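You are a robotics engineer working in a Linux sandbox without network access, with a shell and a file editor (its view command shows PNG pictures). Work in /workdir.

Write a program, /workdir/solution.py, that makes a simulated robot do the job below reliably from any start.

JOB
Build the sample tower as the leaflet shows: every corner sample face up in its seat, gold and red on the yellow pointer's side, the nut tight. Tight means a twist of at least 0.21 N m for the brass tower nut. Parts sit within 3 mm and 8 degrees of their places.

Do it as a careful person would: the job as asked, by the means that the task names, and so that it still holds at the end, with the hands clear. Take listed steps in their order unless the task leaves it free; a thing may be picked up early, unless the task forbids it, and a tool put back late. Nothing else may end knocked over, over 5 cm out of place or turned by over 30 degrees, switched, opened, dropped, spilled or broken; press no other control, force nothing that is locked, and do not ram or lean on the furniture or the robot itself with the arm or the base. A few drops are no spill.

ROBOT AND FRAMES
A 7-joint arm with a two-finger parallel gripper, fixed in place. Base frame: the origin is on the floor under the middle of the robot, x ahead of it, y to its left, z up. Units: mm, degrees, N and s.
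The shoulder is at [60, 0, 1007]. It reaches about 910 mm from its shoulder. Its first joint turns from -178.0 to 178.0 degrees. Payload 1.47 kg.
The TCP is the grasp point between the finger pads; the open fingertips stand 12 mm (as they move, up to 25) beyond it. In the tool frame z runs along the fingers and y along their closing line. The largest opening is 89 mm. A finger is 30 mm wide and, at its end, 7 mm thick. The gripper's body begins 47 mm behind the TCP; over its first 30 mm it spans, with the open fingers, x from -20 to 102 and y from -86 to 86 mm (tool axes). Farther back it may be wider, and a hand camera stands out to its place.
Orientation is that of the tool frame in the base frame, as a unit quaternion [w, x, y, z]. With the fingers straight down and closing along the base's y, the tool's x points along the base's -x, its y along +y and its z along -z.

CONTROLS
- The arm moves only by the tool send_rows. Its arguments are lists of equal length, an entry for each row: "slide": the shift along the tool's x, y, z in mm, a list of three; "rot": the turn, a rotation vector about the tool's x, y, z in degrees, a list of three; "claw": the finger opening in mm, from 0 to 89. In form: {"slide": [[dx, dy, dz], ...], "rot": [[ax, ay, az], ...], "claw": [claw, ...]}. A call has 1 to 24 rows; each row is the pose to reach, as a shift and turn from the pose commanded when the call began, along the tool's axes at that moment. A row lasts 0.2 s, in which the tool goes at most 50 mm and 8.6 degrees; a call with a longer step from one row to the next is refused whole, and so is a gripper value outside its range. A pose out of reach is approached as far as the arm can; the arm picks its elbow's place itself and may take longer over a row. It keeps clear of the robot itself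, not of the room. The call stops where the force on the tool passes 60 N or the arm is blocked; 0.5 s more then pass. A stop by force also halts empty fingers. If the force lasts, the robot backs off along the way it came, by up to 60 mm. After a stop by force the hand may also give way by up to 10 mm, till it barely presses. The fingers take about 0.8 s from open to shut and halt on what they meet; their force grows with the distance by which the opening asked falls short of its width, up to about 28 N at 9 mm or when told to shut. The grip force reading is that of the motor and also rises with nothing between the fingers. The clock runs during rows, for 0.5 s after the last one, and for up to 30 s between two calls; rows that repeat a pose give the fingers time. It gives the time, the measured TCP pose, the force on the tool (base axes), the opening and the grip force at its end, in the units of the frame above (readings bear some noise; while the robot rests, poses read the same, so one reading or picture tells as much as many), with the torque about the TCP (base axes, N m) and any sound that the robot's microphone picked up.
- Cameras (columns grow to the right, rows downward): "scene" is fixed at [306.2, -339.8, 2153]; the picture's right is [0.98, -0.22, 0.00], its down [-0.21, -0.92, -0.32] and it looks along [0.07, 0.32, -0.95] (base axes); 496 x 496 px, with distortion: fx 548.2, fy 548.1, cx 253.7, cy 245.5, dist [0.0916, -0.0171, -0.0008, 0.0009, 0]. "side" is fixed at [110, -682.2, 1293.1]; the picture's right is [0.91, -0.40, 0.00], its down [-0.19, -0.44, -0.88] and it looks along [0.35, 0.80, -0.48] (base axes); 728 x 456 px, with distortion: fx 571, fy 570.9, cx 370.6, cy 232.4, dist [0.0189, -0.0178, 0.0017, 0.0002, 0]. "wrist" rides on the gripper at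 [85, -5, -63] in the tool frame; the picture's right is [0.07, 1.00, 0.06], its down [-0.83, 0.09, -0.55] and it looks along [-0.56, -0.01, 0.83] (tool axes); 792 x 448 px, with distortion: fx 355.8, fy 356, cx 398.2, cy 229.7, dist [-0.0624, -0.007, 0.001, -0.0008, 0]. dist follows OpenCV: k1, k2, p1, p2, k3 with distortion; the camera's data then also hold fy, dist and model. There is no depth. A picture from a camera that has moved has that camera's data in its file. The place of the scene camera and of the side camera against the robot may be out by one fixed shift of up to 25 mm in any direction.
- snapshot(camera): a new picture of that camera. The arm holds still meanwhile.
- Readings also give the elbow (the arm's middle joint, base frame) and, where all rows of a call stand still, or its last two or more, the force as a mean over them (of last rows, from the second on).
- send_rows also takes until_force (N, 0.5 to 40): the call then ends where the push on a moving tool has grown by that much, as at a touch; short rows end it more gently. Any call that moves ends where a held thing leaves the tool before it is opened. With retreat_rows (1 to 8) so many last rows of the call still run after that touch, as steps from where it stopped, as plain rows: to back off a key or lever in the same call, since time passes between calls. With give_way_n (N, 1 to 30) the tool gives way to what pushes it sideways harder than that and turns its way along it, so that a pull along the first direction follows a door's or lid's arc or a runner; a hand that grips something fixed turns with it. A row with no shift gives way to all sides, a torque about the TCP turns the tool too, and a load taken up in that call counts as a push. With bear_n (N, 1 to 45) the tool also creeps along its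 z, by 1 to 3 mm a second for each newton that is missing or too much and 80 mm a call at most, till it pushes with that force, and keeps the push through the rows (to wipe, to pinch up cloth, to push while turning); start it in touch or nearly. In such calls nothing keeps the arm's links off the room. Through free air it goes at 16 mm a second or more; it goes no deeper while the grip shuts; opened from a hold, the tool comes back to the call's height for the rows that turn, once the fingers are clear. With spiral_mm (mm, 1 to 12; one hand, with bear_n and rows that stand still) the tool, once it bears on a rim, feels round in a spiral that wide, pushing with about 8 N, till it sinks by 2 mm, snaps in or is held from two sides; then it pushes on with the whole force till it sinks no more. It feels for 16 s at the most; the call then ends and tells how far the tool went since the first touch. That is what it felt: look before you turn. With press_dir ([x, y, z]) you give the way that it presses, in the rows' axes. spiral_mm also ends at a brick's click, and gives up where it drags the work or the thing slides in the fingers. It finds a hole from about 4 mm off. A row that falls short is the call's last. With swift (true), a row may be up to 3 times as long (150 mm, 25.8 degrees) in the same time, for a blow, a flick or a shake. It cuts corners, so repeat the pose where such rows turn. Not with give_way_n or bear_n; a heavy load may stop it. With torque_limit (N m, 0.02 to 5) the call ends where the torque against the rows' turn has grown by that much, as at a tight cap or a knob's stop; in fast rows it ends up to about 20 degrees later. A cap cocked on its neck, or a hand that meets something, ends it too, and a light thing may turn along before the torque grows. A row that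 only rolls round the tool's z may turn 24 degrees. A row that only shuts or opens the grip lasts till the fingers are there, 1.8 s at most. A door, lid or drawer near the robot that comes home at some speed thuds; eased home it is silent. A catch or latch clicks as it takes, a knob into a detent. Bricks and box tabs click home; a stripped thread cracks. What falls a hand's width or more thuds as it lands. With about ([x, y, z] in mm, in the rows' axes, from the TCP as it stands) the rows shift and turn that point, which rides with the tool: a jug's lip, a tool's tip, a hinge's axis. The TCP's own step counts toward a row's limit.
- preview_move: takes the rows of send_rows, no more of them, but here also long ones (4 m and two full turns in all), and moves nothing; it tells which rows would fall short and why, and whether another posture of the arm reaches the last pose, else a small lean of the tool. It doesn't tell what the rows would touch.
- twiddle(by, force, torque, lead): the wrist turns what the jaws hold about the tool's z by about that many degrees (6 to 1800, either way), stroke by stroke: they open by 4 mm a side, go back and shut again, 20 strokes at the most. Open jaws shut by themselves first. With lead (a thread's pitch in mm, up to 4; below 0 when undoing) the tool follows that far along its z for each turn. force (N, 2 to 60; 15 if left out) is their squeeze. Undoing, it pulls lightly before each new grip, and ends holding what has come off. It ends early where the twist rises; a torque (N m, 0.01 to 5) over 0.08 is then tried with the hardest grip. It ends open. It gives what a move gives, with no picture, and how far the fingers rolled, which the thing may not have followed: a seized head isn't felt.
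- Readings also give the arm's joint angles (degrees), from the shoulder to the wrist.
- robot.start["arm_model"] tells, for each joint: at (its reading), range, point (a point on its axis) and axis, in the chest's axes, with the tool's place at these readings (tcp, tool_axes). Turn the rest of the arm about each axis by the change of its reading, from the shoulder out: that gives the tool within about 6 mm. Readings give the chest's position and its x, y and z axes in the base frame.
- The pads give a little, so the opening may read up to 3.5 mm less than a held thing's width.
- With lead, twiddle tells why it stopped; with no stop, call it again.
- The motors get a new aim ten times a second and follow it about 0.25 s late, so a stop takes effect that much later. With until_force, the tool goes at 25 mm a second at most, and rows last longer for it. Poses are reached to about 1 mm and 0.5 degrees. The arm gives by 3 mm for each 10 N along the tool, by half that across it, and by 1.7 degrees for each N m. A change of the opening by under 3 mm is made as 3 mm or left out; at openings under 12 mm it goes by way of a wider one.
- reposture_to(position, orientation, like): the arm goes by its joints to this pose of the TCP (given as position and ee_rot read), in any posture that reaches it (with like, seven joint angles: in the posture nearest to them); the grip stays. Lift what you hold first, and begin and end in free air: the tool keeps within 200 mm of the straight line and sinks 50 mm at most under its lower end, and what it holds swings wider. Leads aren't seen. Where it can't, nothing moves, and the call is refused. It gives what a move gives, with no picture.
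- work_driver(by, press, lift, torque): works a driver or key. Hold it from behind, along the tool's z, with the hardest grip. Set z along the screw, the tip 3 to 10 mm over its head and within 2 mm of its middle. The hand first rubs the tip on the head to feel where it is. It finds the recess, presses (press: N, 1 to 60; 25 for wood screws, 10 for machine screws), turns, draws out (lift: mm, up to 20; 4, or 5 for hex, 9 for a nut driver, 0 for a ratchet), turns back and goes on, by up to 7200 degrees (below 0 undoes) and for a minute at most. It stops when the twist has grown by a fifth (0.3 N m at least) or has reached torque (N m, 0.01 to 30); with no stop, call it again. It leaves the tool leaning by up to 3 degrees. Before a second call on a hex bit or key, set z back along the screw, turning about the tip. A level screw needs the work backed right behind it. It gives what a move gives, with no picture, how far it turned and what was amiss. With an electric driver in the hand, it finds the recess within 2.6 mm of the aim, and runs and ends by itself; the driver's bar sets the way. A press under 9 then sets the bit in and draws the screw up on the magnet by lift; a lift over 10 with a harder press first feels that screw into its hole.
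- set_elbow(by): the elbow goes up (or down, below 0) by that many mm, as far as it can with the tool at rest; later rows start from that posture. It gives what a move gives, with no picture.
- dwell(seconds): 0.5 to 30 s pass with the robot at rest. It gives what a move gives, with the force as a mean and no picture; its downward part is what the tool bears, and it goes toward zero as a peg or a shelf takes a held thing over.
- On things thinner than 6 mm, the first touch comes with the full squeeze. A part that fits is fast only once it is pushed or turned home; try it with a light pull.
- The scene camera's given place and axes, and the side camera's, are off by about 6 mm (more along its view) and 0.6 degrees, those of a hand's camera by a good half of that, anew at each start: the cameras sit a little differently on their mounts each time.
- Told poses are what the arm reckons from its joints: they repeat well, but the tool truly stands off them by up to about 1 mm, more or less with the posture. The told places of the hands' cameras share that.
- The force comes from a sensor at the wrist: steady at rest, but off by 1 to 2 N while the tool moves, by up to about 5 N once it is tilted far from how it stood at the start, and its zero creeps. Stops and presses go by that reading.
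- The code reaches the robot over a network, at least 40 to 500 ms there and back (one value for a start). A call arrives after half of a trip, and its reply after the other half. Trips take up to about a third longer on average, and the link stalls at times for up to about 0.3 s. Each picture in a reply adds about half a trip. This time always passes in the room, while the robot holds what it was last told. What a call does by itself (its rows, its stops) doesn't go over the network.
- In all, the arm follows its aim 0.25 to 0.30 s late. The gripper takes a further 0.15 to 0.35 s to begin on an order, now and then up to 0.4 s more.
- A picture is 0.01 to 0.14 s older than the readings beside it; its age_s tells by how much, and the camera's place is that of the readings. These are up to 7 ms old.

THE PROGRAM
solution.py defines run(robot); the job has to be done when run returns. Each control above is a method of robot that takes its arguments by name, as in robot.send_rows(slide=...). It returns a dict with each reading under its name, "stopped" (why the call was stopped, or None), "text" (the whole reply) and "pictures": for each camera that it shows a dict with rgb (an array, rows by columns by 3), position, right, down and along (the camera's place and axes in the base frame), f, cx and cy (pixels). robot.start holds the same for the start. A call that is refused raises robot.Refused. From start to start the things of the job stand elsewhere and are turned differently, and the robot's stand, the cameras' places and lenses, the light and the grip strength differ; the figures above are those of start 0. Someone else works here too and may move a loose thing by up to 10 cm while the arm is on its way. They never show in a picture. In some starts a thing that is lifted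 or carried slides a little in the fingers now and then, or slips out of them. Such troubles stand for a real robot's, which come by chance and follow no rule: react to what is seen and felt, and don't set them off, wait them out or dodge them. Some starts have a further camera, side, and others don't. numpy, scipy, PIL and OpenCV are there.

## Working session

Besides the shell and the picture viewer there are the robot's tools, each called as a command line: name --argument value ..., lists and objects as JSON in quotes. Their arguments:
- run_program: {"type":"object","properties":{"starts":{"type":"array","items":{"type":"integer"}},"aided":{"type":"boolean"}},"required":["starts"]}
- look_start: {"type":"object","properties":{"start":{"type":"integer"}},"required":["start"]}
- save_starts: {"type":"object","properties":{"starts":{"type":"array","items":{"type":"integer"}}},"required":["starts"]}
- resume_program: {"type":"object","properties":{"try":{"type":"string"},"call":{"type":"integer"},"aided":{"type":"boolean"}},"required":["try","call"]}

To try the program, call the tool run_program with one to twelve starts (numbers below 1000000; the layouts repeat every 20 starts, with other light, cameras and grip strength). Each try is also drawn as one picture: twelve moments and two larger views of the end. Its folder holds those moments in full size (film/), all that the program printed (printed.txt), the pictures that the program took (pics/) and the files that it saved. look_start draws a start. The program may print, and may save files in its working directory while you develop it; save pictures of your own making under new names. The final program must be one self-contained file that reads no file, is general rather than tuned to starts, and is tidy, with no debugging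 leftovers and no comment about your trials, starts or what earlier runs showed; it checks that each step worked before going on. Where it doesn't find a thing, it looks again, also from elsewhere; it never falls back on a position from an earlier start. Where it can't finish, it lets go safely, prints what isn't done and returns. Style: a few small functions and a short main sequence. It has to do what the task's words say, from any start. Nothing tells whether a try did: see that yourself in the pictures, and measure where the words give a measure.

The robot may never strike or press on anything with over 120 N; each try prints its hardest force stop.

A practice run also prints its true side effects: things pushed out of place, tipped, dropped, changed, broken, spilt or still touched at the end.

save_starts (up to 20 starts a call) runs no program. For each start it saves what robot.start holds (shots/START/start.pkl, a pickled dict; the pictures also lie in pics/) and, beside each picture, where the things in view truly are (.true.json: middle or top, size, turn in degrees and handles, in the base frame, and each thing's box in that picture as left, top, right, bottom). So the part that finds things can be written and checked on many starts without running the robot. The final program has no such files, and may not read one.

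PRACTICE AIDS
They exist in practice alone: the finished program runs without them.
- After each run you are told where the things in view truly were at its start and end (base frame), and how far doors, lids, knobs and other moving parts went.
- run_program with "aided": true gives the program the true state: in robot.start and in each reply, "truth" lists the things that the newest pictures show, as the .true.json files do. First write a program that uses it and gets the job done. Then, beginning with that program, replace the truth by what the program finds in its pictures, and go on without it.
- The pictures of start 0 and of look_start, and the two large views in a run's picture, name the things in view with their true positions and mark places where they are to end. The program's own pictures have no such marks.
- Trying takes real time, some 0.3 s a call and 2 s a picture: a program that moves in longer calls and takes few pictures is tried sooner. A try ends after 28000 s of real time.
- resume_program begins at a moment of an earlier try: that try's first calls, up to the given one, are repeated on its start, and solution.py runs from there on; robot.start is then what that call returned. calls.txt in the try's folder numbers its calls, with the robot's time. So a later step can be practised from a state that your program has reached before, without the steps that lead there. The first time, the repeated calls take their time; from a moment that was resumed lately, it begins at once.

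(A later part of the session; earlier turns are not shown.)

```bash
cd /workdir && cat src/d_view.py src/e_find.py
```

```text
# ---------------------------------------------------------------- pictures

def fingertip(opening):
    """How far the fingertips stand beyond the TCP."""
    return np.sqrt(55.0 ** 2 - (opening / 2 - 9.0) ** 2) - 29.9


def finger_boxes(opening):
    """The fingers and their links as (low corner, high corner) in the tool frame."""
    tip, pad = fingertip(opening), opening / 2
    one = [((-16, pad, tip - 22), (16, pad + 8, tip)), ((-16, pad, tip - 38), (16, pad + 13, tip - 22)),
           ((-17, pad, tip - 50), (17, pad + 24, tip - 38)), ((-17, min(pad, 12), -47), (17, pad + 34, tip - 50))]
    return one + [((a[0], -b[1], a[2]), (b[0], -a[1], b[2])) for a, b in one]


class View:
    """A picture of the wrist camera, with the hand's pose and opening."""

    def __init__(self, picture, hand, opening, mount_error):
        self.rgb = np.asarray(picture["rgb"], np.float32)
        self.focal = np.array([picture["f"], picture.get("fy", picture["f"])])
        self.centre = np.array([picture["cx"], picture["cy"]])
        self.dist = np.asarray(picture.get("dist", np.zeros(5)), float)
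        u, _, vt = np.linalg.svd(np.array([picture[k] for k in ("right", "down", "along")], float).T)
        self.told = shift(*picture["position"])
        self.told[:3, :3] = u @ vt
        self.hand, self.opening, self.mount_error = hand, opening, mount_error

    @property
    def pose(self):
        return self.told @ nudge(self.mount_error)

    def lens(self, points):
        """Pixels of points that are given in the camera's frame."""
        depth = np.maximum(points[..., 2], np.hypot(points[..., 0], points[..., 1]) / 1.7)
        x, y = points[..., 0] / depth, points[..., 1] / depth
        k1, k2, p1, p2, k3 = self.dist
        r2 = x * x + y * y
        gain = 1 + r2 * (k1 + r2 * (k2 + r2 * k3))
        bent = [x * gain + 2 * p1 * x * y + p2 * (r2 + 2 * x * x), y * gain + p1 * (r2 + 2 * y * y) + 2 * p2 * x * y]
        return np.stack(bent, -1) * self.focal + self.centre

    def pixels(self, points):
        return self.lens(apply(inv(self.pose), points))

    def read(self, pixels):
        grid = pixels.astype(np.float32).reshape(len(pixels), -1, 2)
        colours = cv2.remap(self.rgb, grid, None, cv2.INTER_CUBIC, borderMode=cv2.BORDER_REPLICATE)
        return np.clip(colours, 0, 255).reshape(pixels.shape[:-1] + (3,))

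    def shows(self, points):
        """Which points are in the picture and not behind the hand."""
        local = apply(inv(self.pose), points)
        pixels = self.lens(local)
        shown = np.hypot(local[..., 0], local[..., 1]) < 1.6 * local[..., 2]
        shown &= ((pixels > 3) & (pixels < np.array(self.rgb.shape[1::-1]) - 4)).all(-1)
        eye = apply(inv(self.hand), self.pose[:3, 3])
        slopes = 1 / (apply(inv(self.hand), points) - eye + 1e-9)
        for low, high in finger_boxes(self.opening) + [((-30, -52, -150), (30, 52, -45))]:
            a, b = (np.array(low) - (1, 0.7, 1) - eye) * slopes, (np.array(high) + (1, 0.7, 1) - eye) * slopes
            shown &= np.minimum(a, b).max(-1).clip(0) > np.maximum(a, b).min(-1).clip(None, 1)
        return shown


# ---------------------------------------------------------------- fitting shapes to the edges in pictures

class Edges:
    """A shape's outline in one view, with the picture's edge strength across it."""
    STEP = 0.5

    def __init__(self, view, shape, in_camera, reach, screens):
        shown, crease = shape.outline(inv(in_camera)[:3, 3])
        points = shape.points[shown]
        pixels = view.lens(apply(in_camera, points))
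        along = view.lens(apply(in_camera, points + shape.tangents[shown])) - pixels
        length, along = np.linalg.norm(along, axis=1), unit(along)
        across = along[:, ::-1] * (1, -1)
        world = apply(view.pose @ in_camera, points)
        keep = view.shows(world)
        for screen, pose in screens:
            keep &= ~screen.hides(apply(inv(pose), view.pose[:3, 3]), apply(inv(pose), world))
        self.shown = keep.mean()
        weights = np.minimum(length, 1.5) * np.where(crease, 0.4, 1.0)
        a, b = cKDTree(pixels).query_pairs(4.5, output_type="ndarray").T
        gap = np.abs(((pixels[a] - pixels[b]) * across[a]).sum(1))
        twin = (gap > 0.6) & (gap < 3.5) & (np.abs((along[a] * along[b]).sum(1)) > 0.98)
        crowded = np.unique(np.r_[a[twin], b[twin]])
        weights[crowded] *= np.where(crease[crowded], 0.02, 0.3)
        self.view, self.points, self.pixels = view, points[keep], pixels[keep]
        self.across, self.weights = across[keep], weights[keep]
        self.offsets = np.arange(-reach, reach + 0.1, self.STEP)
        self.strength = self.measure(along[keep]) if keep.any() else np.zeros((0, len(self.offsets)))

    def measure(self, along):
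        steps = np.arange(self.offsets[0] - 2, self.offsets[-1] + 2.1, self.STEP)
        line = self.pixels[:, None] + steps[:, None] * self.across[:, None]
        colours = sum(self.view.read(line + k * along[:, None]) for k in (-1.2, 0, 1.2)) / 3
        slope = ndimage.gaussian_filter1d(colours, 1.2, 1, order=1) / self.STEP
        level = ndimage.uniform_filter1d(colours.mean(2), 25, 1) + 40
        return (np.linalg.norm(slope, axis=2) / level)[:, 4:-4]

    def moved(self, in_camera):
        """How far each point moves across its edge, in pixels, if the shape stands so."""
        return ((self.view.lens(apply(in_camera, self.points)) - self.pixels) * self.across).sum(1)


def best_draw(strength, slopes, weights, reach):
    """Searches the parameters at random, ever more narrowly, for the most edge under the outline."""
    random = np.random.default_rng(0)
    merit = strength / (strength + 0.06)
    size = slopes.shape[1]
    draws, spread = random.normal(size=(1500, size)), 1.0
    for blur in (2.5, 1.8, 1.2, 0.8, 0.5):
        table = ndimage.gaussian_filter1d(merit, blur / Edges.STEP, 1)
        table -= 0.5 * ndimage.gaussian_filter1d(merit, 3 * blur / Edges.STEP, 1)
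        table[:, [0, -1]] = table.mean()
        columns = np.clip((draws @ slopes.T + reach) / Edges.STEP + 0.5, 0, merit.shape[1] - 1).astype(int)
        scores = table[np.arange(len(table)), columns] @ weights / weights.sum() - 0.001 * (draws ** 2).sum(1)
        best = draws[np.argsort(-scores)[:20]]
        spread *= 0.5
        steps = best[random.integers(20, size=600)] - best[random.integers(20, size=600)]
        draws = np.r_[best, np.repeat(best, 30, 0) + 0.5 * steps + 0.4 * spread * random.normal(size=(600, size))]
    return best[0]


def nearest_peaks(strength, offsets):
    """For each point the offset and strength of the likeliest edge near it."""
    left, middle, right = strength[:, :-2], strength[:, 1:-1], strength[:, 2:]
    merit = ((middle > left) & (middle >= right)) * middle * np.exp(-(offsets[1:-1] / 1.6) ** 2)
    at = np.arange(len(merit)), merit.argmax(1)
    fine = 0.5 * (right[at] - left[at]) / np.maximum(2 * middle[at] - left[at] - right[at], 1e-9)
    return offsets[1:-1][at[1]] + np.clip(fine, -1, 1) * Edges.STEP, middle[at] * (merit[at] > 0)


def fit(pairs, place, size, search=True, screens=(), start=None):
    """Finds the parameters x that lay the shapes' outlines on the pictures' edges.

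    pairs lists (view, shape), place(x) gives each pair's pose in its camera, and x is expected to be
    of order one. Returns x and the share of the outlines that lies on an edge.
    """
    x = np.zeros(size) if start is None else np.array(start, float)
    for reach in (20, 3, 3, 2.5) if search else (3, 3, 2.5):
        edges = [Edges(view, shape, pose, reach, screens) for (view, shape), pose in zip(pairs, place(x))]
        weights = np.concatenate([e.weights for e in edges])
        if weights.sum() < 5:
            return x, 0.0
        strength = np.vstack([e.strength for e in edges])
        slopes = np.array([np.concatenate([e.moved(pose) for e, pose in zip(edges, place(x + 0.01 * step))])
                           for step in np.eye(size)]).T / 0.01
        if reach > 3:
            some = slice(None, None, 1 + len(weights) // 500)
            x = x + best_draw(strength[some], slopes[some], weights[some], reach)
            continue
        found, peak = nearest_peaks(strength, edges[0].offsets)
        clear = weights * peak ** 2 / (peak ** 2 + 0.03 ** 2)
        change = np.zeros(size)
        for width in (1.5, 1.0, 0.7, 0.7):
            trust = clear / (1 + ((found - slopes @ change) / width) ** 2) ** 2
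            change = np.linalg.solve((slopes.T * trust) @ slopes + np.eye(size), slopes.T @ (trust * found) - x)
        x = x + change
    return x, clear[np.abs(found - slopes @ change) < 0.9].sum() / weights.sum()


# ---------------------------------------------------------------- finding things

class Thing:
    def __init__(self, kind, pose, score=0.0):
        self.kind, self.pose, self.score = kind, pose, score

    @property
    def middle(self):
        return apply(self.pose, Z * self.kind.height / 2)

    @property
    def points(self):
        return apply(self.pose, self.kind.shape.points)

    @property
    def footprint(self):
        return cv2.convexHull(apply(self.pose, self.kind.blob.corners)[:, :2].astype(np.float32))


def ramp(value, zero, one):
    return np.clip((value - zero) / (one - zero), 0, 1)


def disc(radius):
    return cv2.getStructuringElement(cv2.MORPH_ELLIPSE, (2 * int(radius) + 1,) * 2)


def colour_masks(rgb, valid, on_wood):
    """How much each cell of a top view looks like the table and like each of the kit's colours."""
    hue, sat, val = cv2.split(cv2.cvtColor(rgb, cv2.COLOR_RGB2HSV))

    def tinted(middle, width, least):
        return ramp(np.abs(wrap(hue - middle)), width + 8, width) * ramp(sat, least - 0.06, least + 0.06)

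    def against(ground):
        ground = (ground & valid).astype(np.float32)
        return val * (cv2.blur(ground, (61, 61)) + 1e-3) / (cv2.blur(ground * val, (61, 61)) + 0.12)

    def closed(mask, kernel):
        return cv2.morphologyEx(mask, cv2.MORPH_CLOSE, kernel)

    green = ramp(np.log(rgb + 5) @ np.float32([-0.65, 1, -0.35]), 0.09, 0.14) * tinted(140, 50, 0.08)
    warm, rich = closed(tinted(42, 21, 0.28), np.ones((3, 3))), closed(tinted(44, 12, 0.62), disc(2))
    filled = np.where(valid, val, np.median(np.r_[val[valid], 100])).clip(0, 255).astype(np.uint8)
    light = val / np.maximum(cv2.medianBlur(filled, 61), 10)
    white = (ramp(light, 0.55, 0.75) if on_wood else ramp(light, 1.15, 1.4)) * ramp(sat, 0.36, 0.24) * (1 - green)
    gold = np.maximum(rich, ramp(light, 1.15, 1.4) * ramp(sat, 0.42, 0.34) * cv2.dilate(rich, disc(2)))
    dark = ramp(np.maximum(light, against((green < 0.5) & (sat < 0.25))), 0.85, 0.65) * ramp(sat * val, 28, 18)
    masks = {"table": green, "red": tinted(0, 14, 0.36), "blue": tinted(218, 18, 0.25), "yellow": tinted(48, 15, 0.35),
             "wood": warm, "bare": warm * (1 - gold), "gold": gold if on_wood else np.maximum(gold, 0.6 * warm),
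             "white": white, "brass": np.maximum(warm, white), "black": closed(dark * (1 - 0.7 * green), disc(2)),
             "green": green * np.maximum(closed(1 - green * valid, np.ones((23, 23))), ramp(against(green > 0.5), 0.95, 0.8))}
    return {name: (mask * valid).astype(np.float32) for name, mask in masks.items()}


def level_grid(corner, count, cell, level):
    xs, ys = np.meshgrid(corner[0] + cell * np.arange(count), corner[1] + cell * np.arange(count))
    return np.stack([xs, ys, np.full(xs.shape, float(level))], -1)


class TopView:
    """A view thrown onto the level plane on which things stand: that of the mats, or of a tier on the tower."""
    CELL = 2.0

    def __init__(self, view, table, level=None):
        self.view, self.level, self.eye = view, level or table.level, view.pose[:3, 3]
        span = max(250, 1.1 * (self.eye[2] - self.level))
        self.corner = self.eye[:2] - span
        grid = level_grid(self.corner, 2 * int(span / self.CELL), self.CELL, self.level)
        self.valid = (view.shows(grid[::2, ::2]) & table.covers(grid[::2, ::2])).repeat(2, 0).repeat(2, 1)
        self.rgb = view.read(view.pixels(grid)) / table.white
        self.masks = colour_masks(self.rgb, self.valid, level is not None)
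        if self.eye[2] - self.level > 350 and level is None:          # too far off to tell gold from wood
            self.masks["gold"] = np.maximum(self.masks["gold"], self.masks["wood"])

    def cells(self, points):
        rays = points - self.eye
        reach = (self.level - self.eye[2]) / np.minimum(rays[..., 2:], -5)
        return (self.eye[:2] + rays[..., :2] * reach - self.corner) / self.CELL

    def places(self, cells):
        return np.concatenate([self.corner + cells * self.CELL, np.full(cells.shape[:-1] + (1,), self.level)], -1)

    def sample(self, image, points):
        return ndimage.map_coordinates(image, np.moveaxis(self.cells(points), -1, 0)[::-1], order=0)

    def stamp(self, shape, pose, origin=(0, 0), size=None):
        """A shape's silhouette in the window of cells that begins at origin."""
        image = np.zeros(size or self.valid.shape, np.float32)
        corners = np.round((self.cells(apply(pose, shape.corners)) - origin) * 16).astype(np.int32)
        for face in np.split(corners, np.cumsum([len(face) for face in shape.faces])[:-1]):
            cv2.fillPoly(image, [face], 1.0, shift=4)
        return image * np.maximum(1.5 * cv2.blur(image, (3, 3)) - 0.5, 0)

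    def uncovered(self, things):
        """The cells in view that these things do not take up."""
        taken = sum((self.stamp(thing.kind.shape, thing.pose) for thing in things), np.zeros(self.valid.shape))
        return (self.valid & (cv2.dilate(taken, disc(1)) == 0)).astype(np.float32)

    def overlap(self, thing, free):
        """How well a thing's silhouette and its colour cover each other, and how much of it is in view."""
        body, mask = self.stamp(thing.kind.blob, thing.pose), self.masks[thing.kind.colour]
        if thing.kind.form == "sample" and tilt(thing.pose) > 45:          # its back and ends are bare wood
            back = self.stamp(thing.kind.blob, thing.pose @ np.diag([1, 1, 0, 1])) * (apply(inv(thing.pose), self.eye)[2] < 0)
            mask = np.maximum(mask * (1 - back), self.masks["bare"])
        rim, mask = cv2.dilate(body, np.ones((7, 7))) - body, mask * free
        seen = np.vdot(body, free)
        return np.vdot(body, mask) / (seen + np.vdot(rim, mask) + 1), seen / (body.sum() + 1)

    def best_match(self, kind, rest, mask, free, centre, reach):
        """The best place and turn for a kind of thing, resting so, within reach of a cell."""
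        attitude, period = rest
        half = int((kind.radius + 1.5 * apply(attitude, kind.blob.corners)[:, 2].max()) / self.CELL) + 4
        window = np.float32([[1, 0, half + reach - centre[0]], [0, 1, half + reach - centre[1]]])
        mask, free = (cv2.warpAffine(image, window, (2 * (half + reach) + 1,) * 2) for image in (mask, free))
        best = Thing(kind, np.eye(4))
        for angle in np.arange(0, max(period, 1), 6 if kind.form == "tier" else 12):
            pose = shift(*self.places(centre)) @ turn(Z * angle) @ attitude
            body = self.stamp(kind.blob, pose, centre - half, (2 * half + 1,) * 2)
            rim = cv2.dilate(body, np.ones((7, 7))) - body
            inside, around, seen = (cv2.matchTemplate(*pair, cv2.TM_CCORR) for pair in ((mask, body), (mask, rim), (free, body)))
            _, score, _, at = cv2.minMaxLoc(inside / (around + 0.7 * seen + 0.3 * body.sum()))
            if score > best.score:
                best = Thing(kind, shift(*((np.array(at) - reach) * self.CELL)) @ pose, score)
        return best

    def proposals(self, family, free, others, tumbled):
        """Rough guesses at things of one colour, from the patches that the other views bear out."""
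        def tint(top):
            return np.maximum(top.masks[family[0].colour], top.masks["bare"] * tumbled)

        radii = [kind.radius / self.CELL for kind in family]
        ways = [(kind, rest) for kind in family for k, rest in enumerate(kind.rests) if kind.form != "sample" or (k > 0) == tumbled]
        least, mask, found = 0.5 * min(radii) ** 2, tint(self) * free, []
        patches = cv2.morphologyEx((mask > 0.5).astype(np.uint8), cv2.MORPH_OPEN, disc(1 + min(radii) // 20 * 5))
        _, labels, stats, _ = cv2.connectedComponentsWithStats(patches)
        for label, (x, y, w, h, area) in list(enumerate(stats))[1:]:
            if not least < area < 2000 + 6 * max(radii) ** 2:
                continue
            places = self.places(np.argwhere(labels == label)[:, ::-1])
            echo = [(top.sample(tint(top), places).sum(), top.sample(top.valid, places).sum()) for top in others]
            for _ in range(3 * (np.divide(*np.sum(echo, 0)) > 0.3)):
                centre, reach = np.array([x + w // 2, y + h // 2]), max(w, h) // 2
                guesses = [self.best_match(kind, rest, mask, free, centre, reach) for kind, rest in ways]
                best = max(guesses, key=lambda guess: guess.score)
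                found += [guess for guess in guesses if guess.score > max(0.45, best.score - 0.1)]
                mask *= 1 - cv2.dilate(self.stamp(best.kind.blob, best.pose), disc(1))
                if best.score < 0.45 or mask[labels == label].sum() < least:
                    break
        return found

    def foot_guess(self, kind):
        """The likeliest round patch that is not table and has a yellow pointer at its rim."""
        inner = FOOT_RADIUS * kind.scale / self.CELL
        ys, xs = np.mgrid[-45:46, -45:46]

        def ring(image, low, high):
            kernel = ((np.hypot(xs, ys) >= low) & (np.hypot(xs, ys) < high)).astype(np.float32)
            return cv2.filter2D(image, -1, kernel / kernel.sum(), borderType=cv2.BORDER_CONSTANT)

        grey = self.valid - np.max([self.masks[colour] for colour in ("table", "red", "blue", "wood")], 0)
        merit = ring(grey, 0, inner - 1) ** 6 * ring(self.masks["table"], inner + 2, inner + 6)
        _, score, _, at = cv2.minMaxLoc(merit * ramp(ring(self.masks["yellow"], inner, inner + 9), 0, 0.02))
        poses = [shift(*self.places(np.array(at)) - FOOT_RIM * Z) @ turn(Z * angle) for angle in range(360)]
        pointer = [self.sample(self.masks["yellow"], apply(pose, [(66, 0, 12), (74, 0, 12)])).sum() for pose in poses]
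        return Thing(kind, poses[ndimage.gaussian_filter1d(pointer, 5, mode="wrap").argmax()], score)


def screens_of(things):
    return [(thing.kind.shape, thing.pose) for thing in things]


def refit_together(things, views, spread, frame, screens=(), search=True):
    """The move that lays things on the views' edges, and the share of their outlines that then fits.

    spread is how far they may be off, in mm and degrees along the frame's axes. Each of several
    views may shift a little against the others, as the arm's reckoning does.
    """
    cameras = [inv(view.pose) @ frame for view in views]
    poses = [inv(frame) @ thing.pose for thing in things]
    slack = 0.4 * (len(views) > 1)

    def place(x):
        move = nudge(x[:6] * spread)
        return [shift(*slack * x[6 + 2 * k:8 + 2 * k]) @ camera @ move @ pose for k, camera in enumerate(cameras) for pose in poses]

    pairs = [(view, thing.kind.shape) for view in views for thing in things]
    x, support = fit(pairs, place, 6 + 2 * len(views), search, screens_of(screens))
    return frame @ nudge(x[:6] * spread) @ inv(frame), support


def refit(thing, views, spread, frame=None, screens=(), search=True):
    move, support = refit_together([thing], views, spread, shift(*thing.middle) if frame is None else frame, screens, search)
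    return Thing(thing.kind, move @ thing.pose, support)


def coincide(a, b, share=0.5):
    """Whether two things would take up the same room."""
    if np.linalg.norm((a.middle - b.middle)[:2]) > max(a.kind.radius, b.kind.radius):
        return False
    a, b = a.footprint, b.footprint
    return cv2.intersectConvexConvex(a, b)[0] > share * min(cv2.contourArea(a), cv2.contourArea(b))


def levelled(thing):
    """A thing turned about its middle into the nearest of the attitudes in which it rests."""
    upright = min((swing(thing.pose[:3, :3] @ attitude[2, :3], Z) for attitude, _ in thing.kind.rests), key=np.linalg.norm)
    return Thing(thing.kind, shift(*thing.middle) @ turn(upright) @ shift(*-thing.middle) @ thing.pose)


def confirm(guess, tops, frees):
    """Fits a guess to the views that show it best, and scores it by edges and colour together."""
    rays = np.array([top.eye - guess.middle for top in tops])
    worth = np.array([top.overlap(guess, free)[1] for top, free in zip(tops, frees)]) ** 4
    worth *= np.where(unit(rays)[:, 2] > 0.97, 0.7, 1) / np.linalg.norm(rays, axis=1)      # tops glare from right above
    best = [k for k in np.argsort(-worth)[:3] if worth[k] >= 0.1 * worth.max()]

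    def fitted(start, spread):
        thing = refit(start, [tops[k].view for k in best], spread)
        thing.score = (thing.score + np.mean([tops[k].overlap(thing, frees[k])[0] for k in best])) / 2
        return thing

    flat = fitted(levelled(guess), (3, 3, 4, 0, 0, 4))
    if len(best) < 2 or not 0.45 < flat.score < 0.88:
        return flat
    tipped = fitted(fitted(guess, (3, 3, 4, 9, 9, 5)), (1.5, 1.5, 2, 5, 5, 2))
    return tipped if tipped.score > flat.score + 0.03 and apart(tipped.pose, levelled(tipped).pose)[1] > 3 else flat


def pick_out(candidates, wanted, least):
    """The candidates that together fill the list of wanted kinds best, and the kinds left over."""
    sites = {}
    for thing in sorted((thing for thing in candidates if thing.score > least), key=lambda thing: -thing.score):
        site = next((other for other in sites if coincide(thing, other)), thing)
        sites.setdefault(site, {}).setdefault(thing.kind, thing)
    offers = [[site.get(kind) for kind in wanted] for site in sites.values()]
    gains = np.reshape([[thing.score - least if thing else 0 for thing in row] for row in offers], (len(offers), len(wanted)))
    chosen = {k: offers[row][k] for row, k in zip(*optimize.linear_sum_assignment(-gains)) if offers[row][k]}
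    return list(chosen.values()), [kind for k, kind in enumerate(wanted) if k not in chosen]


def find_things(tops, wanted, known=(), believed=(), lost=None):
    """Things of the wanted kinds beside the known ones.

    Those believed to be in view are tried first. A lost sample is sought on its other faces too.
    """
    frees = [top.uncovered(known) for top in tops]
    guesses = [thing for thing in believed if sum(top.overlap(thing, free)[1] for top, free in zip(tops, frees)) > 1.5]
    candidates = [confirm(thing, tops, frees) if thing in guesses else thing for thing in believed]
    for top, free in zip(tops, frees):
        sure, missing = pick_out(candidates, wanted, 0.8)
        free = free * top.uncovered(sure)
        searches = [([kind for kind in dict.fromkeys(missing) if kind.colour == colour], False)
                    for colour in sorted({kind.colour for kind in missing})]
        for family, tumbled in searches + [([lost], True)] * (lost in missing and lost.form == "sample"):
            for guess in top.proposals(family, free, tops, tumbled):
                if not any(old.kind is guess.kind and old.score > guess.score - 0.1
                           and guess.kind.alike(guess.pose, old.pose, 7, 15) for old in guesses):
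                    guesses.append(guess)
                    candidates.append(confirm(guess, tops, frees))
    DEBUG[:] = candidates  #D
    return pick_out(candidates, wanted, 0.62)[0]


DEBUG = []  #D
def self_calibrate(thing, views):
    """The camera's error on its mount, and a thing's pose and scale, from varied views of that thing."""
    spread, corners = np.r_[4, 4, 5, 0.4, 0.4, 0.4, 5, 5, 8, 0.3, 0.3, 2, 0.04], thing.kind.blob.corners

    def sighting(view):
        frame = shift(*thing.middle) @ turn(swing(Z, view.pose[:3, 3] - thing.middle))
        return refit(refit(thing, [view], (6, 6, 12, 0.5, 0.5, 2), frame), [view], (2, 2, 6, 1, 1, 1), frame)

    def place(x):
        p = x[:13] * spread
        pose = thing.pose @ nudge(p[6:12]) @ np.diag([1 + p[12]] * 3 + [1])
        return [inv(shift(*0.5 * slack) @ view.told @ nudge(p[:6])) @ pose for view, slack in zip(views, x[13:].reshape(-1, 3))]

    def misfit(x):
        return np.concatenate([x] + [2 * seen.score ** 2 * (view.lens(apply(pose, corners)) - view.pixels(apply(seen.pose, corners))).ravel()
                                     for view, pose, seen in zip(views, place(x), sightings)])

    sightings, size = [sighting(view) for view in views], 13 + 3 * len(views)
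    x = optimize.least_squares(misfit, np.zeros(size), loss="soft_l1", max_nfev=15).x
    for _ in range(2):
        x, support = fit([(view, thing.kind.shape) for view in views], place, size, False, start=x)
    p = x[:13] * spread
    return p[:6], Thing(thing.kind, thing.pose @ nudge(p[6:12]), support), thing.kind.scale * (1.001 + p[12])


class Table:
    """The level of the mats, the colour of the light, and where the table's top lies bare."""
    CELL = 12.0

    def __init__(self, views, shoulder):
        def discord(level):
            grid = level_grid(shoulder[:2] + (150, -250), 80, 9.0, level)
            shown = np.array([view.shows(grid) for view in views])[..., None]
            colours = np.array([view.read(view.pixels(grid)) for view in views])
            tints = colours / (colours.sum(-1, keepdims=True) + 30)
            mean = (tints * shown).sum(0) / np.maximum(shown.sum(0), 1)
            return (np.abs(tints - mean) * shown).sum() / np.maximum(shown.sum(0) - 1, 0).sum()

        rough = min(shoulder[2] - np.arange(160, 380, 20), key=discord)
        self.level = min(rough + np.arange(-15, 16, 5), key=discord) - PLATE
        self.shoulder, self.white = shoulder, np.ones(3, np.float32)
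        self.grid = level_grid(shoulder[:2] + (-150, -750), 145, self.CELL, 0)
        self.extent = np.abs(np.linalg.norm((self.grid - shoulder)[..., :2], axis=-1) - 580) < 420
        self.green = self.bare = self.mats = self.extent

    def covers(self, points, region=None):
        cells = np.moveaxis(points - self.grid[0, 0], -1, 0)[1::-1] / self.CELL
        return ndimage.map_coordinates(self.extent if region is None else region, cells, order=0)

    def hull(self, points):
        cells = np.round((points[:, :2] - self.grid[0, 0, :2]) / self.CELL).astype(np.int32)
        return cv2.fillConvexPoly(np.zeros(self.extent.shape, np.uint8), cv2.convexHull(cells), 1) > 0

    def learn(self, views, tiers):
        """Takes the level and the grey of the mat from the tiers, then maps the green top."""
        self.level = np.median([tier.pose[2, 3] for tier in tiers])
        mat = np.vstack([apply(t.pose, t.kind.blob.points * (1, 1, 0) * (1 + 16 / t.kind.radius)) for t in tiers])
        colours = np.vstack([view.read(view.pixels(mat))[view.shows(mat)] for view in views]) + 1
        tints = colours / colours.mean(1, keepdims=True)
        self.white = np.median(tints[tints[:, 1] < np.percentile(tints[:, 1], 70)], 0)
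        tops, grid = [TopView(view, self) for view in views], self.grid + Z * self.level
        self.green = sum(top.sample(top.masks["table"] - 0.6 * top.valid, grid) for top in tops) > 0
        labels, _ = ndimage.label(ndimage.binary_opening(self.green))
        self.bare = (labels > 0) & (np.bincount(labels.ravel())[labels] > 40)
        corners = cv2.boxPoints(cv2.minAreaRect(self.grid[self.bare][:, :2].astype(np.float32)))
        self.extent &= ndimage.binary_dilation(self.hull(corners) | self.hull(mat))

    def learn_mats(self, groups):
        ground = sum(self.hull(np.vstack([thing.points for thing in group])) for group in groups if group) > 0
        self.mats = ndimage.binary_fill_holes(ground & ~self.green)

    def flat_spots(self, radius, bare_level):
        """Points on the mats and the bare top where a thing of this radius can lie flat."""
        room = [ndimage.distance_transform_edt(region)[::2, ::2] * self.CELL for region in (self.mats, self.bare)]
        grid = self.grid[::2, ::2]
        return np.r_[grid[room[0] > min(radius, 30) + 25] + Z * self.level, grid[room[1] > radius + 25] + Z * bare_level]

    def clutter(self, tops, things):
        """Points on the leaflet and on whatever else hides the table outside the kit's ground."""
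        ground = self.hull(np.vstack([thing.points[:, :2] for thing in things] + [circle(150) + self.shoulder[:2]]))
        cloud = np.stack([self.grid + Z * (self.level + height) for height in np.arange(0, 290, self.CELL)])
        solid = np.broadcast_to(self.extent & ~self.bare & ~ground, cloud.shape[:-1]).copy()
        for top in tops:
            solid &= top.sample(cv2.erode(top.masks["table"], disc(3)), cloud) < 0.8
        solid[0] = ndimage.binary_opening(solid[0], disc(3))
        solid = np.cumprod(solid, 0) > 0
        return cloud[solid & solid[5] & ~ndimage.binary_erosion(solid, border_value=1)]
```

```bash
cd /workdir && ls dev && cat dev/build.sh dev/debug.py dev/t9.py dev/t1.py dev/e5.py dev/ed.py dev/show.py
```

```text
base.py
build.sh
cal0.npy
common.py
debug.py
dims.py
dims2.py
dims3.py
e1.py
e2.py
e3.py
e4.py
e5.py
ed.py
kin.py
mont.py
show.py
stats.py
t1.py
t10.py
t11.py
t2.py
t3.py
t4.py
t5.py
t6.py
t7.py
t8.py
t9.py
t_find.py
t_plan.py
tx.py
#!/bin/bash
# usage: build.sh [final | extra.py]
cd /workdir
if [ "$1" = final ]; then cat src/*.py | grep -v '#D$' > solution.py; else cat src/*.py dev/debug.py $1 > solution.py; fi
python3 -c "import ast;ast.parse(open('solution.py').read())"
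import pickle, time, traceback
np.set_printoptions(precision=1, suppress=True, linewidth=200)
LOG=[]; STATE={'n':0}; TEXTS=[]
def six(T): return np.r_[T[:3,3], rotvec(T)]
def say(*a): print(*[('%.2f'%x if isinstance(x,(float,np.floating)) else x[:45] if isinstance(x,str) and x.startswith('stopped') else x) for x in a],'@%d'%STATE['n'])
_vinit=View.__init__
def _vi(self,*a): _vinit(self,*a); self.call=STATE['n']
View.__init__=_vi
def keep(tag, views, things=()):
    for v in views: LOG.append((tag, v.__dict__|{'rgb':None}, [(t.kind.name,t.pose.copy()) for t in things]))
    return '#%d'%(len(LOG)-1)
class Spy:
    def __init__(s,r): s.r=r; s.start=r.start; s.Refused=r.Refused
    def __getattr__(s,name):
        def f(**k):
            r=getattr(s.r,name)(**k); STATE['n']+=1
            if name!='snapshot': TEXTS.append('%d %s %s | %s'%(STATE['n'],name,{a:(len(b) if a=='claw' else b) for a,b in k.items() if a not in('slide','rot','position','orientation','like')},' '.join(r['text'].split())))
            return r
        return f
_run=run
def run(robot):
    t0=time.time(); c0=time.process_time()
    try: _run(Spy(robot))
    finally:
        b=STATE.get('bench'); pickle.dump((LOG,getattr(b,'scale',1)),open('log.pkl','wb'))
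        if hasattr(b,'table'): pickle.dump(b.table.__dict__,open('table.pkl','wb'))
        open('texts.txt','w').write('\n'.join(TEXTS))
        open('trace.txt','w').write('\n'.join(TRACE)); _print('wall %.0f cpu %.0f'%(time.time()-t0,time.process_time()-c0))
TRACE=[]; _print=print; SHOWN=[0]
def print(*a,**k):
    s=' '.join(map(str,a)); TRACE.append(s)
    if s[:1] in 'NS' and s or s[:3]=='The' or s[:1]=='!' and not s.startswith(('! slid','! spiral')) and SHOWN[0]<8: _print(s[:130]); SHOWN[0]+=1
exec(open('/workdir/dev/t1.py').read())
exec(open('dev/t_plan.py').read().split('if __name')[0].split('\n',1)[1])
say=print; keep=lambda *a:''
def bench_at(run,ks,n_done):
    L,kit=load(run); b=fake_bench(int(run.split('start')[1])%20); b.kit=kit; b.table=table(run)
    b.tower=[[th for g,v,th in L[:ks[0]] if g=='tower'][-1][0]]+[th[0] for g,v,th in L[:ks[0]] if g=='check'][:n_done]
    b.loose=[Thing(t.kind,t.pose,.8) for t in L[ks[0]][2]]; b.views_of=lambda *a:[L[k][1] for k in ks]
    return b
if __name__=='__main__':
  print([int(np.linalg.norm((fake_bench(i).tower[0].pose[:2,3]-(60,0)))) for i in range(20)])
  for run,ks,n,p in(('017_start4',(135,136),12,(320,645,760)),('017_start15',(168,169),14,(618,92,754))):
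    b=bench_at(run,ks,n); kind=b.needed[0]; b.loose=[t for t in b.loose if t.kind.name!='small gold sample']; b.inspect(np.array(p,float),kind); part=[t for t in b.loose if t.kind is kind][0]
    for _ in range(3):
        t0=time.time(); pl=b.planner(part); g=plan(b,pl,part)
        print(kind.name,part.pose[:3,3],'tilt %.0f direct %.1f'%(tilt(part.pose),g.cost))
        if g.cost<7: break
        d=plan_regrasp(b,pl,part); print('  %.0fs'%(time.time()-t0),d.cost,d.width,split(d.start@d.hold),split(d.goal@d.hold),d.hold[:3,3])
        b.loose.remove(part); part=Thing(kind,d.goal,.8); b.loose.append(part); b.ledge=b.ledge[:0]
exec(open('/workdir/dev/show.py').read().split('if __name__')[0])
def _run(robot):
    arm=Arm(robot); z0=arm.pose[2,3]+2.5; az=bearing(arm.pose[:3,3]-arm.shoulder)
    def yaw():
        tr=robot.snapshot(camera='wrist')['truth']; tr=tr['things'] if isinstance(tr,dict) else tr
        return [(t['centre'][:2],t['yaw']) for t in tr if t['name'] in('tower foot',)]
    def tw(lim,push,step,n):
        arm.follow([arm.pose]*3,45); arm.move(raised(arm.pose,15)); z1=arm.pose[2,3]
        P=hand_at((*arm.pose[:2,3],z0),az); arm.follow(arm.arc(arm.pose,raised(P,8))); arm.move(P); arm.follow([P]*4,0)
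        o={'bear_n':push} if push else {}
        P=arm.pose
        r=arm.follow([P]*3+[P@turn(Z*step*k) for k in range(1,n+1)],torque_limit=lim,**o)
        _print(lim,push,step,(r['stopped'] or '')[:18],six(inv(P)@arm.pose),arm.force,arm.torque[2],yaw())
    for a in((.3,0,2,20),(.3,4,2,20),(.3,4,4,15),(.3,8,4,15),(.3,8,8,10),(.3,0,8,8),(.4,6,4,15),(.4,6,8,10),(.5,6,8,10),(.3,6,4,15),(.3,6,4,15)): tw(*a)
    arm.follow([arm.pose]*3,45); arm.move(raised(arm.pose,15)); arm.move(raised(arm.pose,z0-arm.pose[2,3]))
    for t in (.25,.3):
        r=arm.note(robot.twiddle(by=120,force=28,torque=t)); _print(t,r['stopped'],r['fingers rolled'],yaw())
def rep(p,*pairs):
    p='/workdir/src/'+p; s=open(p).read()
    for a,b in zip(pairs[::2],pairs[1::2]):
        assert s.count(a)==1,(s.count(a),a); s=s.replace(a,b)
    open(p,'w').write(s)
def block(p,start,end,new):
    p='/workdir/src/'+p; s=open(p).read(); a=s.index(start); b=s.index(end,a+1) if end else len(s)
    open(p,'w').write(s[:a]+new+s[b:])
exec(open('dev/common.py').read())
import functools
@functools.cache
def picmap(run):
    calls=[int(l.split()[0]) for l in open(f'runs/{run}/calls.txt') if 'snapshot' in l]
    pics=sorted(glob.glob(f'runs/{run}/pics/*_wrist.png'),key=lambda p:int(p.split('/')[-1].split('_')[0]))
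    n=len(open(f'runs/{run}/calls.txt').readlines()); own=int(open(f'runs/{run}/texts.txt').readlines()[-1].split()[0])
    own+=next(k for k,l in enumerate(open(f'runs/{run}/calls.txt').readlines()[::-1]) if 'snapshot' not in l)
    return dict(zip([c-n+own for c in calls[::-1]],pics[::-1]))
class Lazy(View):
    def rgb(s): return cv2.imread(picmap(s.run)[s.call])[:,:,::-1].astype(np.float32)
def load(run):
    L,s=pickle.load(open(f'runs/{run}/log.pkl','rb')); kit=make_kit(s); out=[]
    for tag,d,th in L:
        v=Lazy.__new__(Lazy); v.__dict__.update(d); v.run=run
        if v.rgb is None: del v.__dict__['rgb']
        else: v.rgb=v.rgb.astype(np.float32)
        out.append((tag,v,[Thing(kit[n],P) for n,P in th]))
    return out,kit
def table(run):
    t=Table.__new__(Table); t.__dict__.update(pickle.load(open(f'runs/{run}/table.pkl','rb'))); return t
if __name__=='__main__':
    ims=[]
    for a in sys.argv[1:]:
        if '_' in a: L,kit=load(a); continue
        tag,v,th=L[int(a.rstrip('cn'))]; im=sq(draw(v,screens_of(th) if a[-1]!='n' else [],crop=a.endswith('c')),560); cv2.putText(im,f'{a} {tag}',(5,18),0,.6,(0,0,255),2); ims.append(im)
    if ims: mont(ims,min(3,len(ims)),'v/a.png')
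    else: print(' '.join(f'{i}:{t}' for i,(t,_,_) in enumerate(L)))
```

```bash
cd /workdir && for s in 2 3 6 7 9 10 11 12 13 19; do echo "== $s"; grep -E "twiddle|tighten|turned|spiral" runs/022_start$s/trace.txt | tail -14 | cut -c1-190; done
```

```text
== 2
! spiral stopped in row 2: it sank and bears again, or [  1.3   1.1 -49.1] [1.  1.5 2. ] @272
! spiral stopped in row 2: it sank and bears again, or [ -0.5  -0.1 -25.4] [0.9 0.1 0.8] @899
  twiddle 1000.00 None [544.6 235.  971.2] [ 1.1 -0.3  0.3] @924
  twiddle 880.00 None [544.8 235.3 967.8] [ 0.7 -0.7  0.4] @925
  twiddle 309.00 the twist at the wrist rose to the torque asked for [544.6 236.1 966.7] [ 1.  -0.1  0.2] @926
  twiddle 0.00 the twist at the wrist rose to the torque asked for [544.6 236.  966.8] [0.8 0.1 0.3] @927
  tighten 0.30 4.50 stopped in row 11: the torque grew by the amo [ 0.6  0.2 -0.1 -0.1 -0.1 12.8] [0.6 0.  0.5] -0.14 31.60 @931
  turned 0.37 0.65 @934
  tighten 0.33 4.65 stopped in row 6: the torque grew by the amou [-0.3  0.6 -0.3  0.1  0.2  3.2] [ 0.5 -0.2  0.8] -0.17 31.60 @938
  turned 0.43 0.56 @941
== 3
! spiral None [ 3.2 -0.4 -0.1] [-0.4  3.5  6.6] @514
  twiddle 1090.00 None [513.5  72.  955.8] [1.  0.1 0.2] @515
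  twiddle 900.00 None [513.2  72.8 953.2] [0.9 0.2 0.2] @516
  twiddle 463.00 the twist at the wrist rose to the torque asked for [512.7  73.3 952. ] [1.  0.3 0.2] @517
  twiddle 1.00 the twist at the wrist rose to the torque asked for [512.6  73.4 952. ] [1.  0.2 0.2] @518
  tighten 0.30 4.50 None [ 0.4 -0.1 -0.6  0.2 -0.1 19.1] [1.  0.6 4. ] 0.20 29.40 @522
  turned 2.15 0.77 @525
  tighten 0.33 5.36 None [-0.1 -1.5  0.4  0.4  0.4 19.5] [0.8 0.2 4.6] 0.22 29.40 @529
  turned 16.80 0.74 @532
Not done: tightening the nut
== 6
! spiral None [  0.1   0.3 -80. ] [-1.8 -1.1  0. ] @209
  twiddle 1060.00 None [614.2  30.3 948.6] [-0.2  0.   0.3] @519
  twiddle 900.00 None [614.8  30.7 945.2] [-0.5  0.2  0.7] @520
  twiddle 11.00 the twist at the wrist rose to the torque asked for [614.5  30.6 945.5] [-0.5  0.2  0.2] @521
  tighten 0.30 4.50 None [-0.9  0.   0.3 -0.1  0.3 19.4] [-2.1  0.2  4.5] 0.22 30.40 @525
  turned 0.31 0.64 @528
  tighten 0.33 4.62 stopped in row 13: the torque grew by the amo [ 0.6  0.2  0.6 -0.   0.4 15.3] [ 0.6 -0.1  0.6] -0.07 30.40 @532
  turned 0.67 0.68 @535
  tighten 0.30 4.77 stopped in row 6: the torque grew by the amou [ 0.2  0.2  0.3 -0.1 -0.1  0.6] [-0.3 -0.5  0.9] 0.02 30.40 @539
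  turned 0.86 0.68 @542
== 7
! spiral stopped in row 2: it sank and bears again, or [ 0.  -0.6 -2.6] [1.1 0.1 0.3] @63
  twiddle 1030.00 None [399.  192.2 951. ] [-0.1 -0.4  0.1] @538
  twiddle 920.00 None [399.1 192.8 948.9] [-0.1 -0.5  0.2] @539
  twiddle 618.00 the twist at the wrist rose to the torque asked for [398.5 192.6 947. ] [ 0.2 -0.5  0. ] @540
  twiddle 0.00 the twist at the wrist rose to the torque asked for [398.5 192.6 947.1] [-0.1 -0.9 -0.3] @541
  tighten 0.30 4.50 None [-0.3  0.1 -0.2  0.   0.1 19.5] [-2.6 -2.5  3.6] 0.26 29.10 @545
  turned 0.77 0.65 @548
  tighten 0.33 4.81 stopped in row 6: the torque grew by the amou [ 0.6  0.  -0.3  0.   0.1  4.6] [ 0.3 -0.1  0.2] -0.09 29.10 @552
  turned 0.81 0.76 @555
  tighten 0.30 4.82 stopped in row 6: the torque grew by the amou [ 0.3  0.3 -0.6 -0.1 -0.1  0.9] [ 0.6 -0.3  0.2] -0.22 29.10 @559
  turned 0.83 0.77 @562
== 9
  twiddle 1020.00 None [487.  239.4 958.3] [0.3 0.3 0.1] @563
  twiddle 890.00 None [487.3 239.4 955.2] [0.2 0.  0. ] @564
  twiddle 386.00 the twist at the wrist rose to the torque asked for [487.6 239.6 954.7] [ 0.2  0.4 -0.2] @565
  twiddle 0.00 the twist at the wrist rose to the torque asked for [487.6 239.6 954.8] [ 0.4  0.3 -0.1] @566
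  tighten 0.30 4.50 None [ 0.7  1.1 -0.1 -0.1  0.5 19.5] [ 0.5 -1.   5.3] 0.29 30.30 @570
  turned 2.16 0.68 @573
  tighten 0.33 5.37 None [ 0.8  1.1  1.4 -0.  -0.  19.4] [ 1.2 -1.4  5.2] 0.27 30.00 @577
  turned 3.32 0.78 @580
  tighten 0.30 5.83 None [ 0.3  1.3  1.6 -0.2  0.3 19.8] [ 0.9 -2.4  5.2] 0.07 30.00 @584
  turned 3.63 0.76 @587
  tighten 0.30 5.95 stopped in row 8: the torque grew by the amou [ 1.   0.5  0.5 -0.2  0.2  6.8] [0.7 0.5 0.1] -0.12 30.00 @591
  turned 3.96 0.69 @594
  tighten 0.28 6.09 stopped in row 13: the torque grew by the amo [-0.1 -0.4  1.3 -0.1  0.2 16.1] [0.9 0.5 0.2] -0.11 29.70 @598
  turned 4.62 0.71 @601
== 10
! spiral None [ -1.2   0.6 -80.1] [0.5 2.2 0.4] @64
! spiral stopped in row 2: it sank and bears again, or [ -3.3   0.8 -25.3] [ 0.7  2.4 -0.2] @88
! spiral None [ -0.2   0.2 -79.6] [-0.1 -0.4 -0.6] @212
! spiral stopped in row 2: it sank and bears again, or [ -1.2   1.  -48.5] [-0.1 -0.9  0.1] @437
  twiddle 1000.00 None [530.9  67.  961. ] [-0.4 -0.4  0.1] @679
  twiddle 772.00 the twist at the wrist rose to the torque asked for [530.5  66.7 959.3] [-0.8 -0.4  0.1] @680
  twiddle 0.00 the twist at the wrist rose to the torque asked for [530.5  66.8 959.4] [-0.7 -0.6  0. ] @681
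  tighten 0.30 4.50 stopped in row 13: the torque grew by the amo [ 0.  -0.3  0.   0.   0.  19. ] [-0.8  0.9  0.2] -0.07 31.20 @685
  turned 0.48 0.78 @688
  tighten 0.33 4.69 stopped in row 6: the torque grew by the amou [ 0.2 -0.4  0.1  0.  -0.1  3.2] [-1.1  0.8  0.4] -0.32 31.20 @692
  turned 0.84 0.68 @695
== 11
  twiddle 1030.00 None [609.9 199.  939. ] [-0.9 -0.4  0.4] @531
  twiddle 833.00 the twist at the wrist rose to the torque asked for [609.7 199.  936.6] [-0.4 -0.5  0.5] @532
  twiddle 0.00 the twist at the wrist rose to the torque asked for [609.7 198.9 936.7] [-0.6 -0.3  0.2] @533
  tighten 0.30 4.50 stopped in row 13: the torque grew by the amo [ 0.3 -0.2  0.2  0.2 -0.2 16.8] [-0.2  0.7  1.3] 0.00 29.70 @537
  turned 0.26 0.67 @540
  tighten 0.33 4.60 stopped in row 6: the torque grew by the amou [ 0.1 -0.  -0.3  0.3  0.2  3.5] [ 0.1 -0.2  1. ] -0.12 29.70 @544
  turned 0.43 0.65 @547
== 12
! spiral stopped in row 2: it sank and bears again, or [  0.   -0.3 -25. ] [-0.6 -0.1  1.2] @515
! spiral None [ 1.4 -3.5 -1.2] [0.3 4.  4.9] @538
  twiddle 1150.00 None [545.6  18.8 960.7] [-0.7  0.3  0. ] @539
  twiddle 900.00 None [545.3  19.2 958.4] [-1.   0.5 -0.4] @540
  twiddle 428.00 the twist at the wrist rose to the torque asked for [545.7  19.1 955.6] [-0.9  0.5 -0.4] @541
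  twiddle 0.00 the twist at the wrist rose to the torque asked for [545.7  19.1 955.6] [-0.9  0.2 -0.6] @542
  tighten 0.30 4.50 None [ 1.4  2.4 -0.7 -0.1  0.6 19.7] [-1.6 -4.   3.3] 0.15 31.60 @546
  turned 4.50 0.71 @549
  tighten 0.33 6.30 None [ 1.6  1.1  0.7  0.3  0.3 19.5] [-4.2 -1.2  5.9] 0.34 31.20 @553
  turned 4.80 0.74 @556
  tighten 0.30 6.42 stopped in row 6: the torque grew by the amou [-0.1 -0.2  0.3  0.1 -0.3  2.1] [-0.4  0.7 -0.4] -0.23 31.60 @560
  turned 5.11 0.77 @563
  tighten 0.30 6.54 stopped in row 6: the torque grew by the amou [ 0.4 -0.3  0.1 -0.1  0.4  0.7] [-0.2  0.7 -0.8] -0.21 31.20 @567
  turned 5.43 0.74 @570
== 13
  twiddle 1100.00 None [478.6 250.1 947.1] [-0.6  0.2  0.3] @518
  twiddle 900.00 None [478.  250.1 943.4] [-0.1  0.6  0.6] @519
  twiddle 62.00 the twist at the wrist rose to the torque asked for [479.  250.1 943.5] [-0.4  0.7  0.7] @520
  twiddle 0.00 the twist at the wrist rose to the torque asked for [479.1 250.1 943.6] [-0.6  0.6  1.2] @521
  tighten 0.30 4.50 stopped in row 13: the torque grew by the amo [-0.2  0.1 -0.2 -0.  -0.1 18.3] [-0.8  0.8  1.2] -0.18 30.30 @525
  turned 0.41 0.79 @528
  tighten 0.33 4.66 stopped in row 7: the torque grew by the amou [0.1 0.1 0.1 0.  0.1 6.7] [-0.4  1.3  1. ] -0.27 30.30 @532
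  turned 0.52 0.84 @535
== 19
  twiddle 1070.00 None [561.3 235.7 946.8] [-0.7  0.1  0.7] @539
  twiddle 900.00 None [562.1 236.3 943.8] [-0.3  0.   0.6] @540
  twiddle 206.00 the twist at the wrist rose to the torque asked for [561.8 235.8 943. ] [-0.7 -0.2  0.7] @541
  twiddle 1.00 the twist at the wrist rose to the torque asked for [561.8 235.9 942.9] [-0.6  0.1  0.7] @542
  tighten 0.30 4.50 None [ 0.7  0.7  1.  -0.1  0.2 19.6] [ 0.7 -1.6  3.5] 0.12 30.40 @546
  turned 0.40 0.79 @549
  tighten 0.33 4.66 None [ 0.3  0.5 -0.  -0.1  0.2 19.5] [ 0.9 -1.4  3.7] 0.23 30.80 @553
  turned 0.49 0.77 @556
  tighten 0.30 4.69 stopped in row 9: the torque grew by the amou [-0.   0.4  0.7 -0.   0.2 10.2] [ 0.1 -0.8  1. ] -0.09 30.00 @560
  turned 0.74 0.76 @563
  tighten 0.30 4.79 None [ 1.1  0.4  2.  -0.   0.2 20. ] [ 0.3 -2.7  3.2] 0.07 30.80 @567
  turned 0.94 0.82 @570
  tighten 0.28 4.88 stopped in row 9: the torque grew by the amou [ 1.1  0.5  1.1 -0.3  0.4  9.2] [-0.1 -0.3  0.8] -0.13 30.40 @574
  turned 1.15 0.76 @577
```

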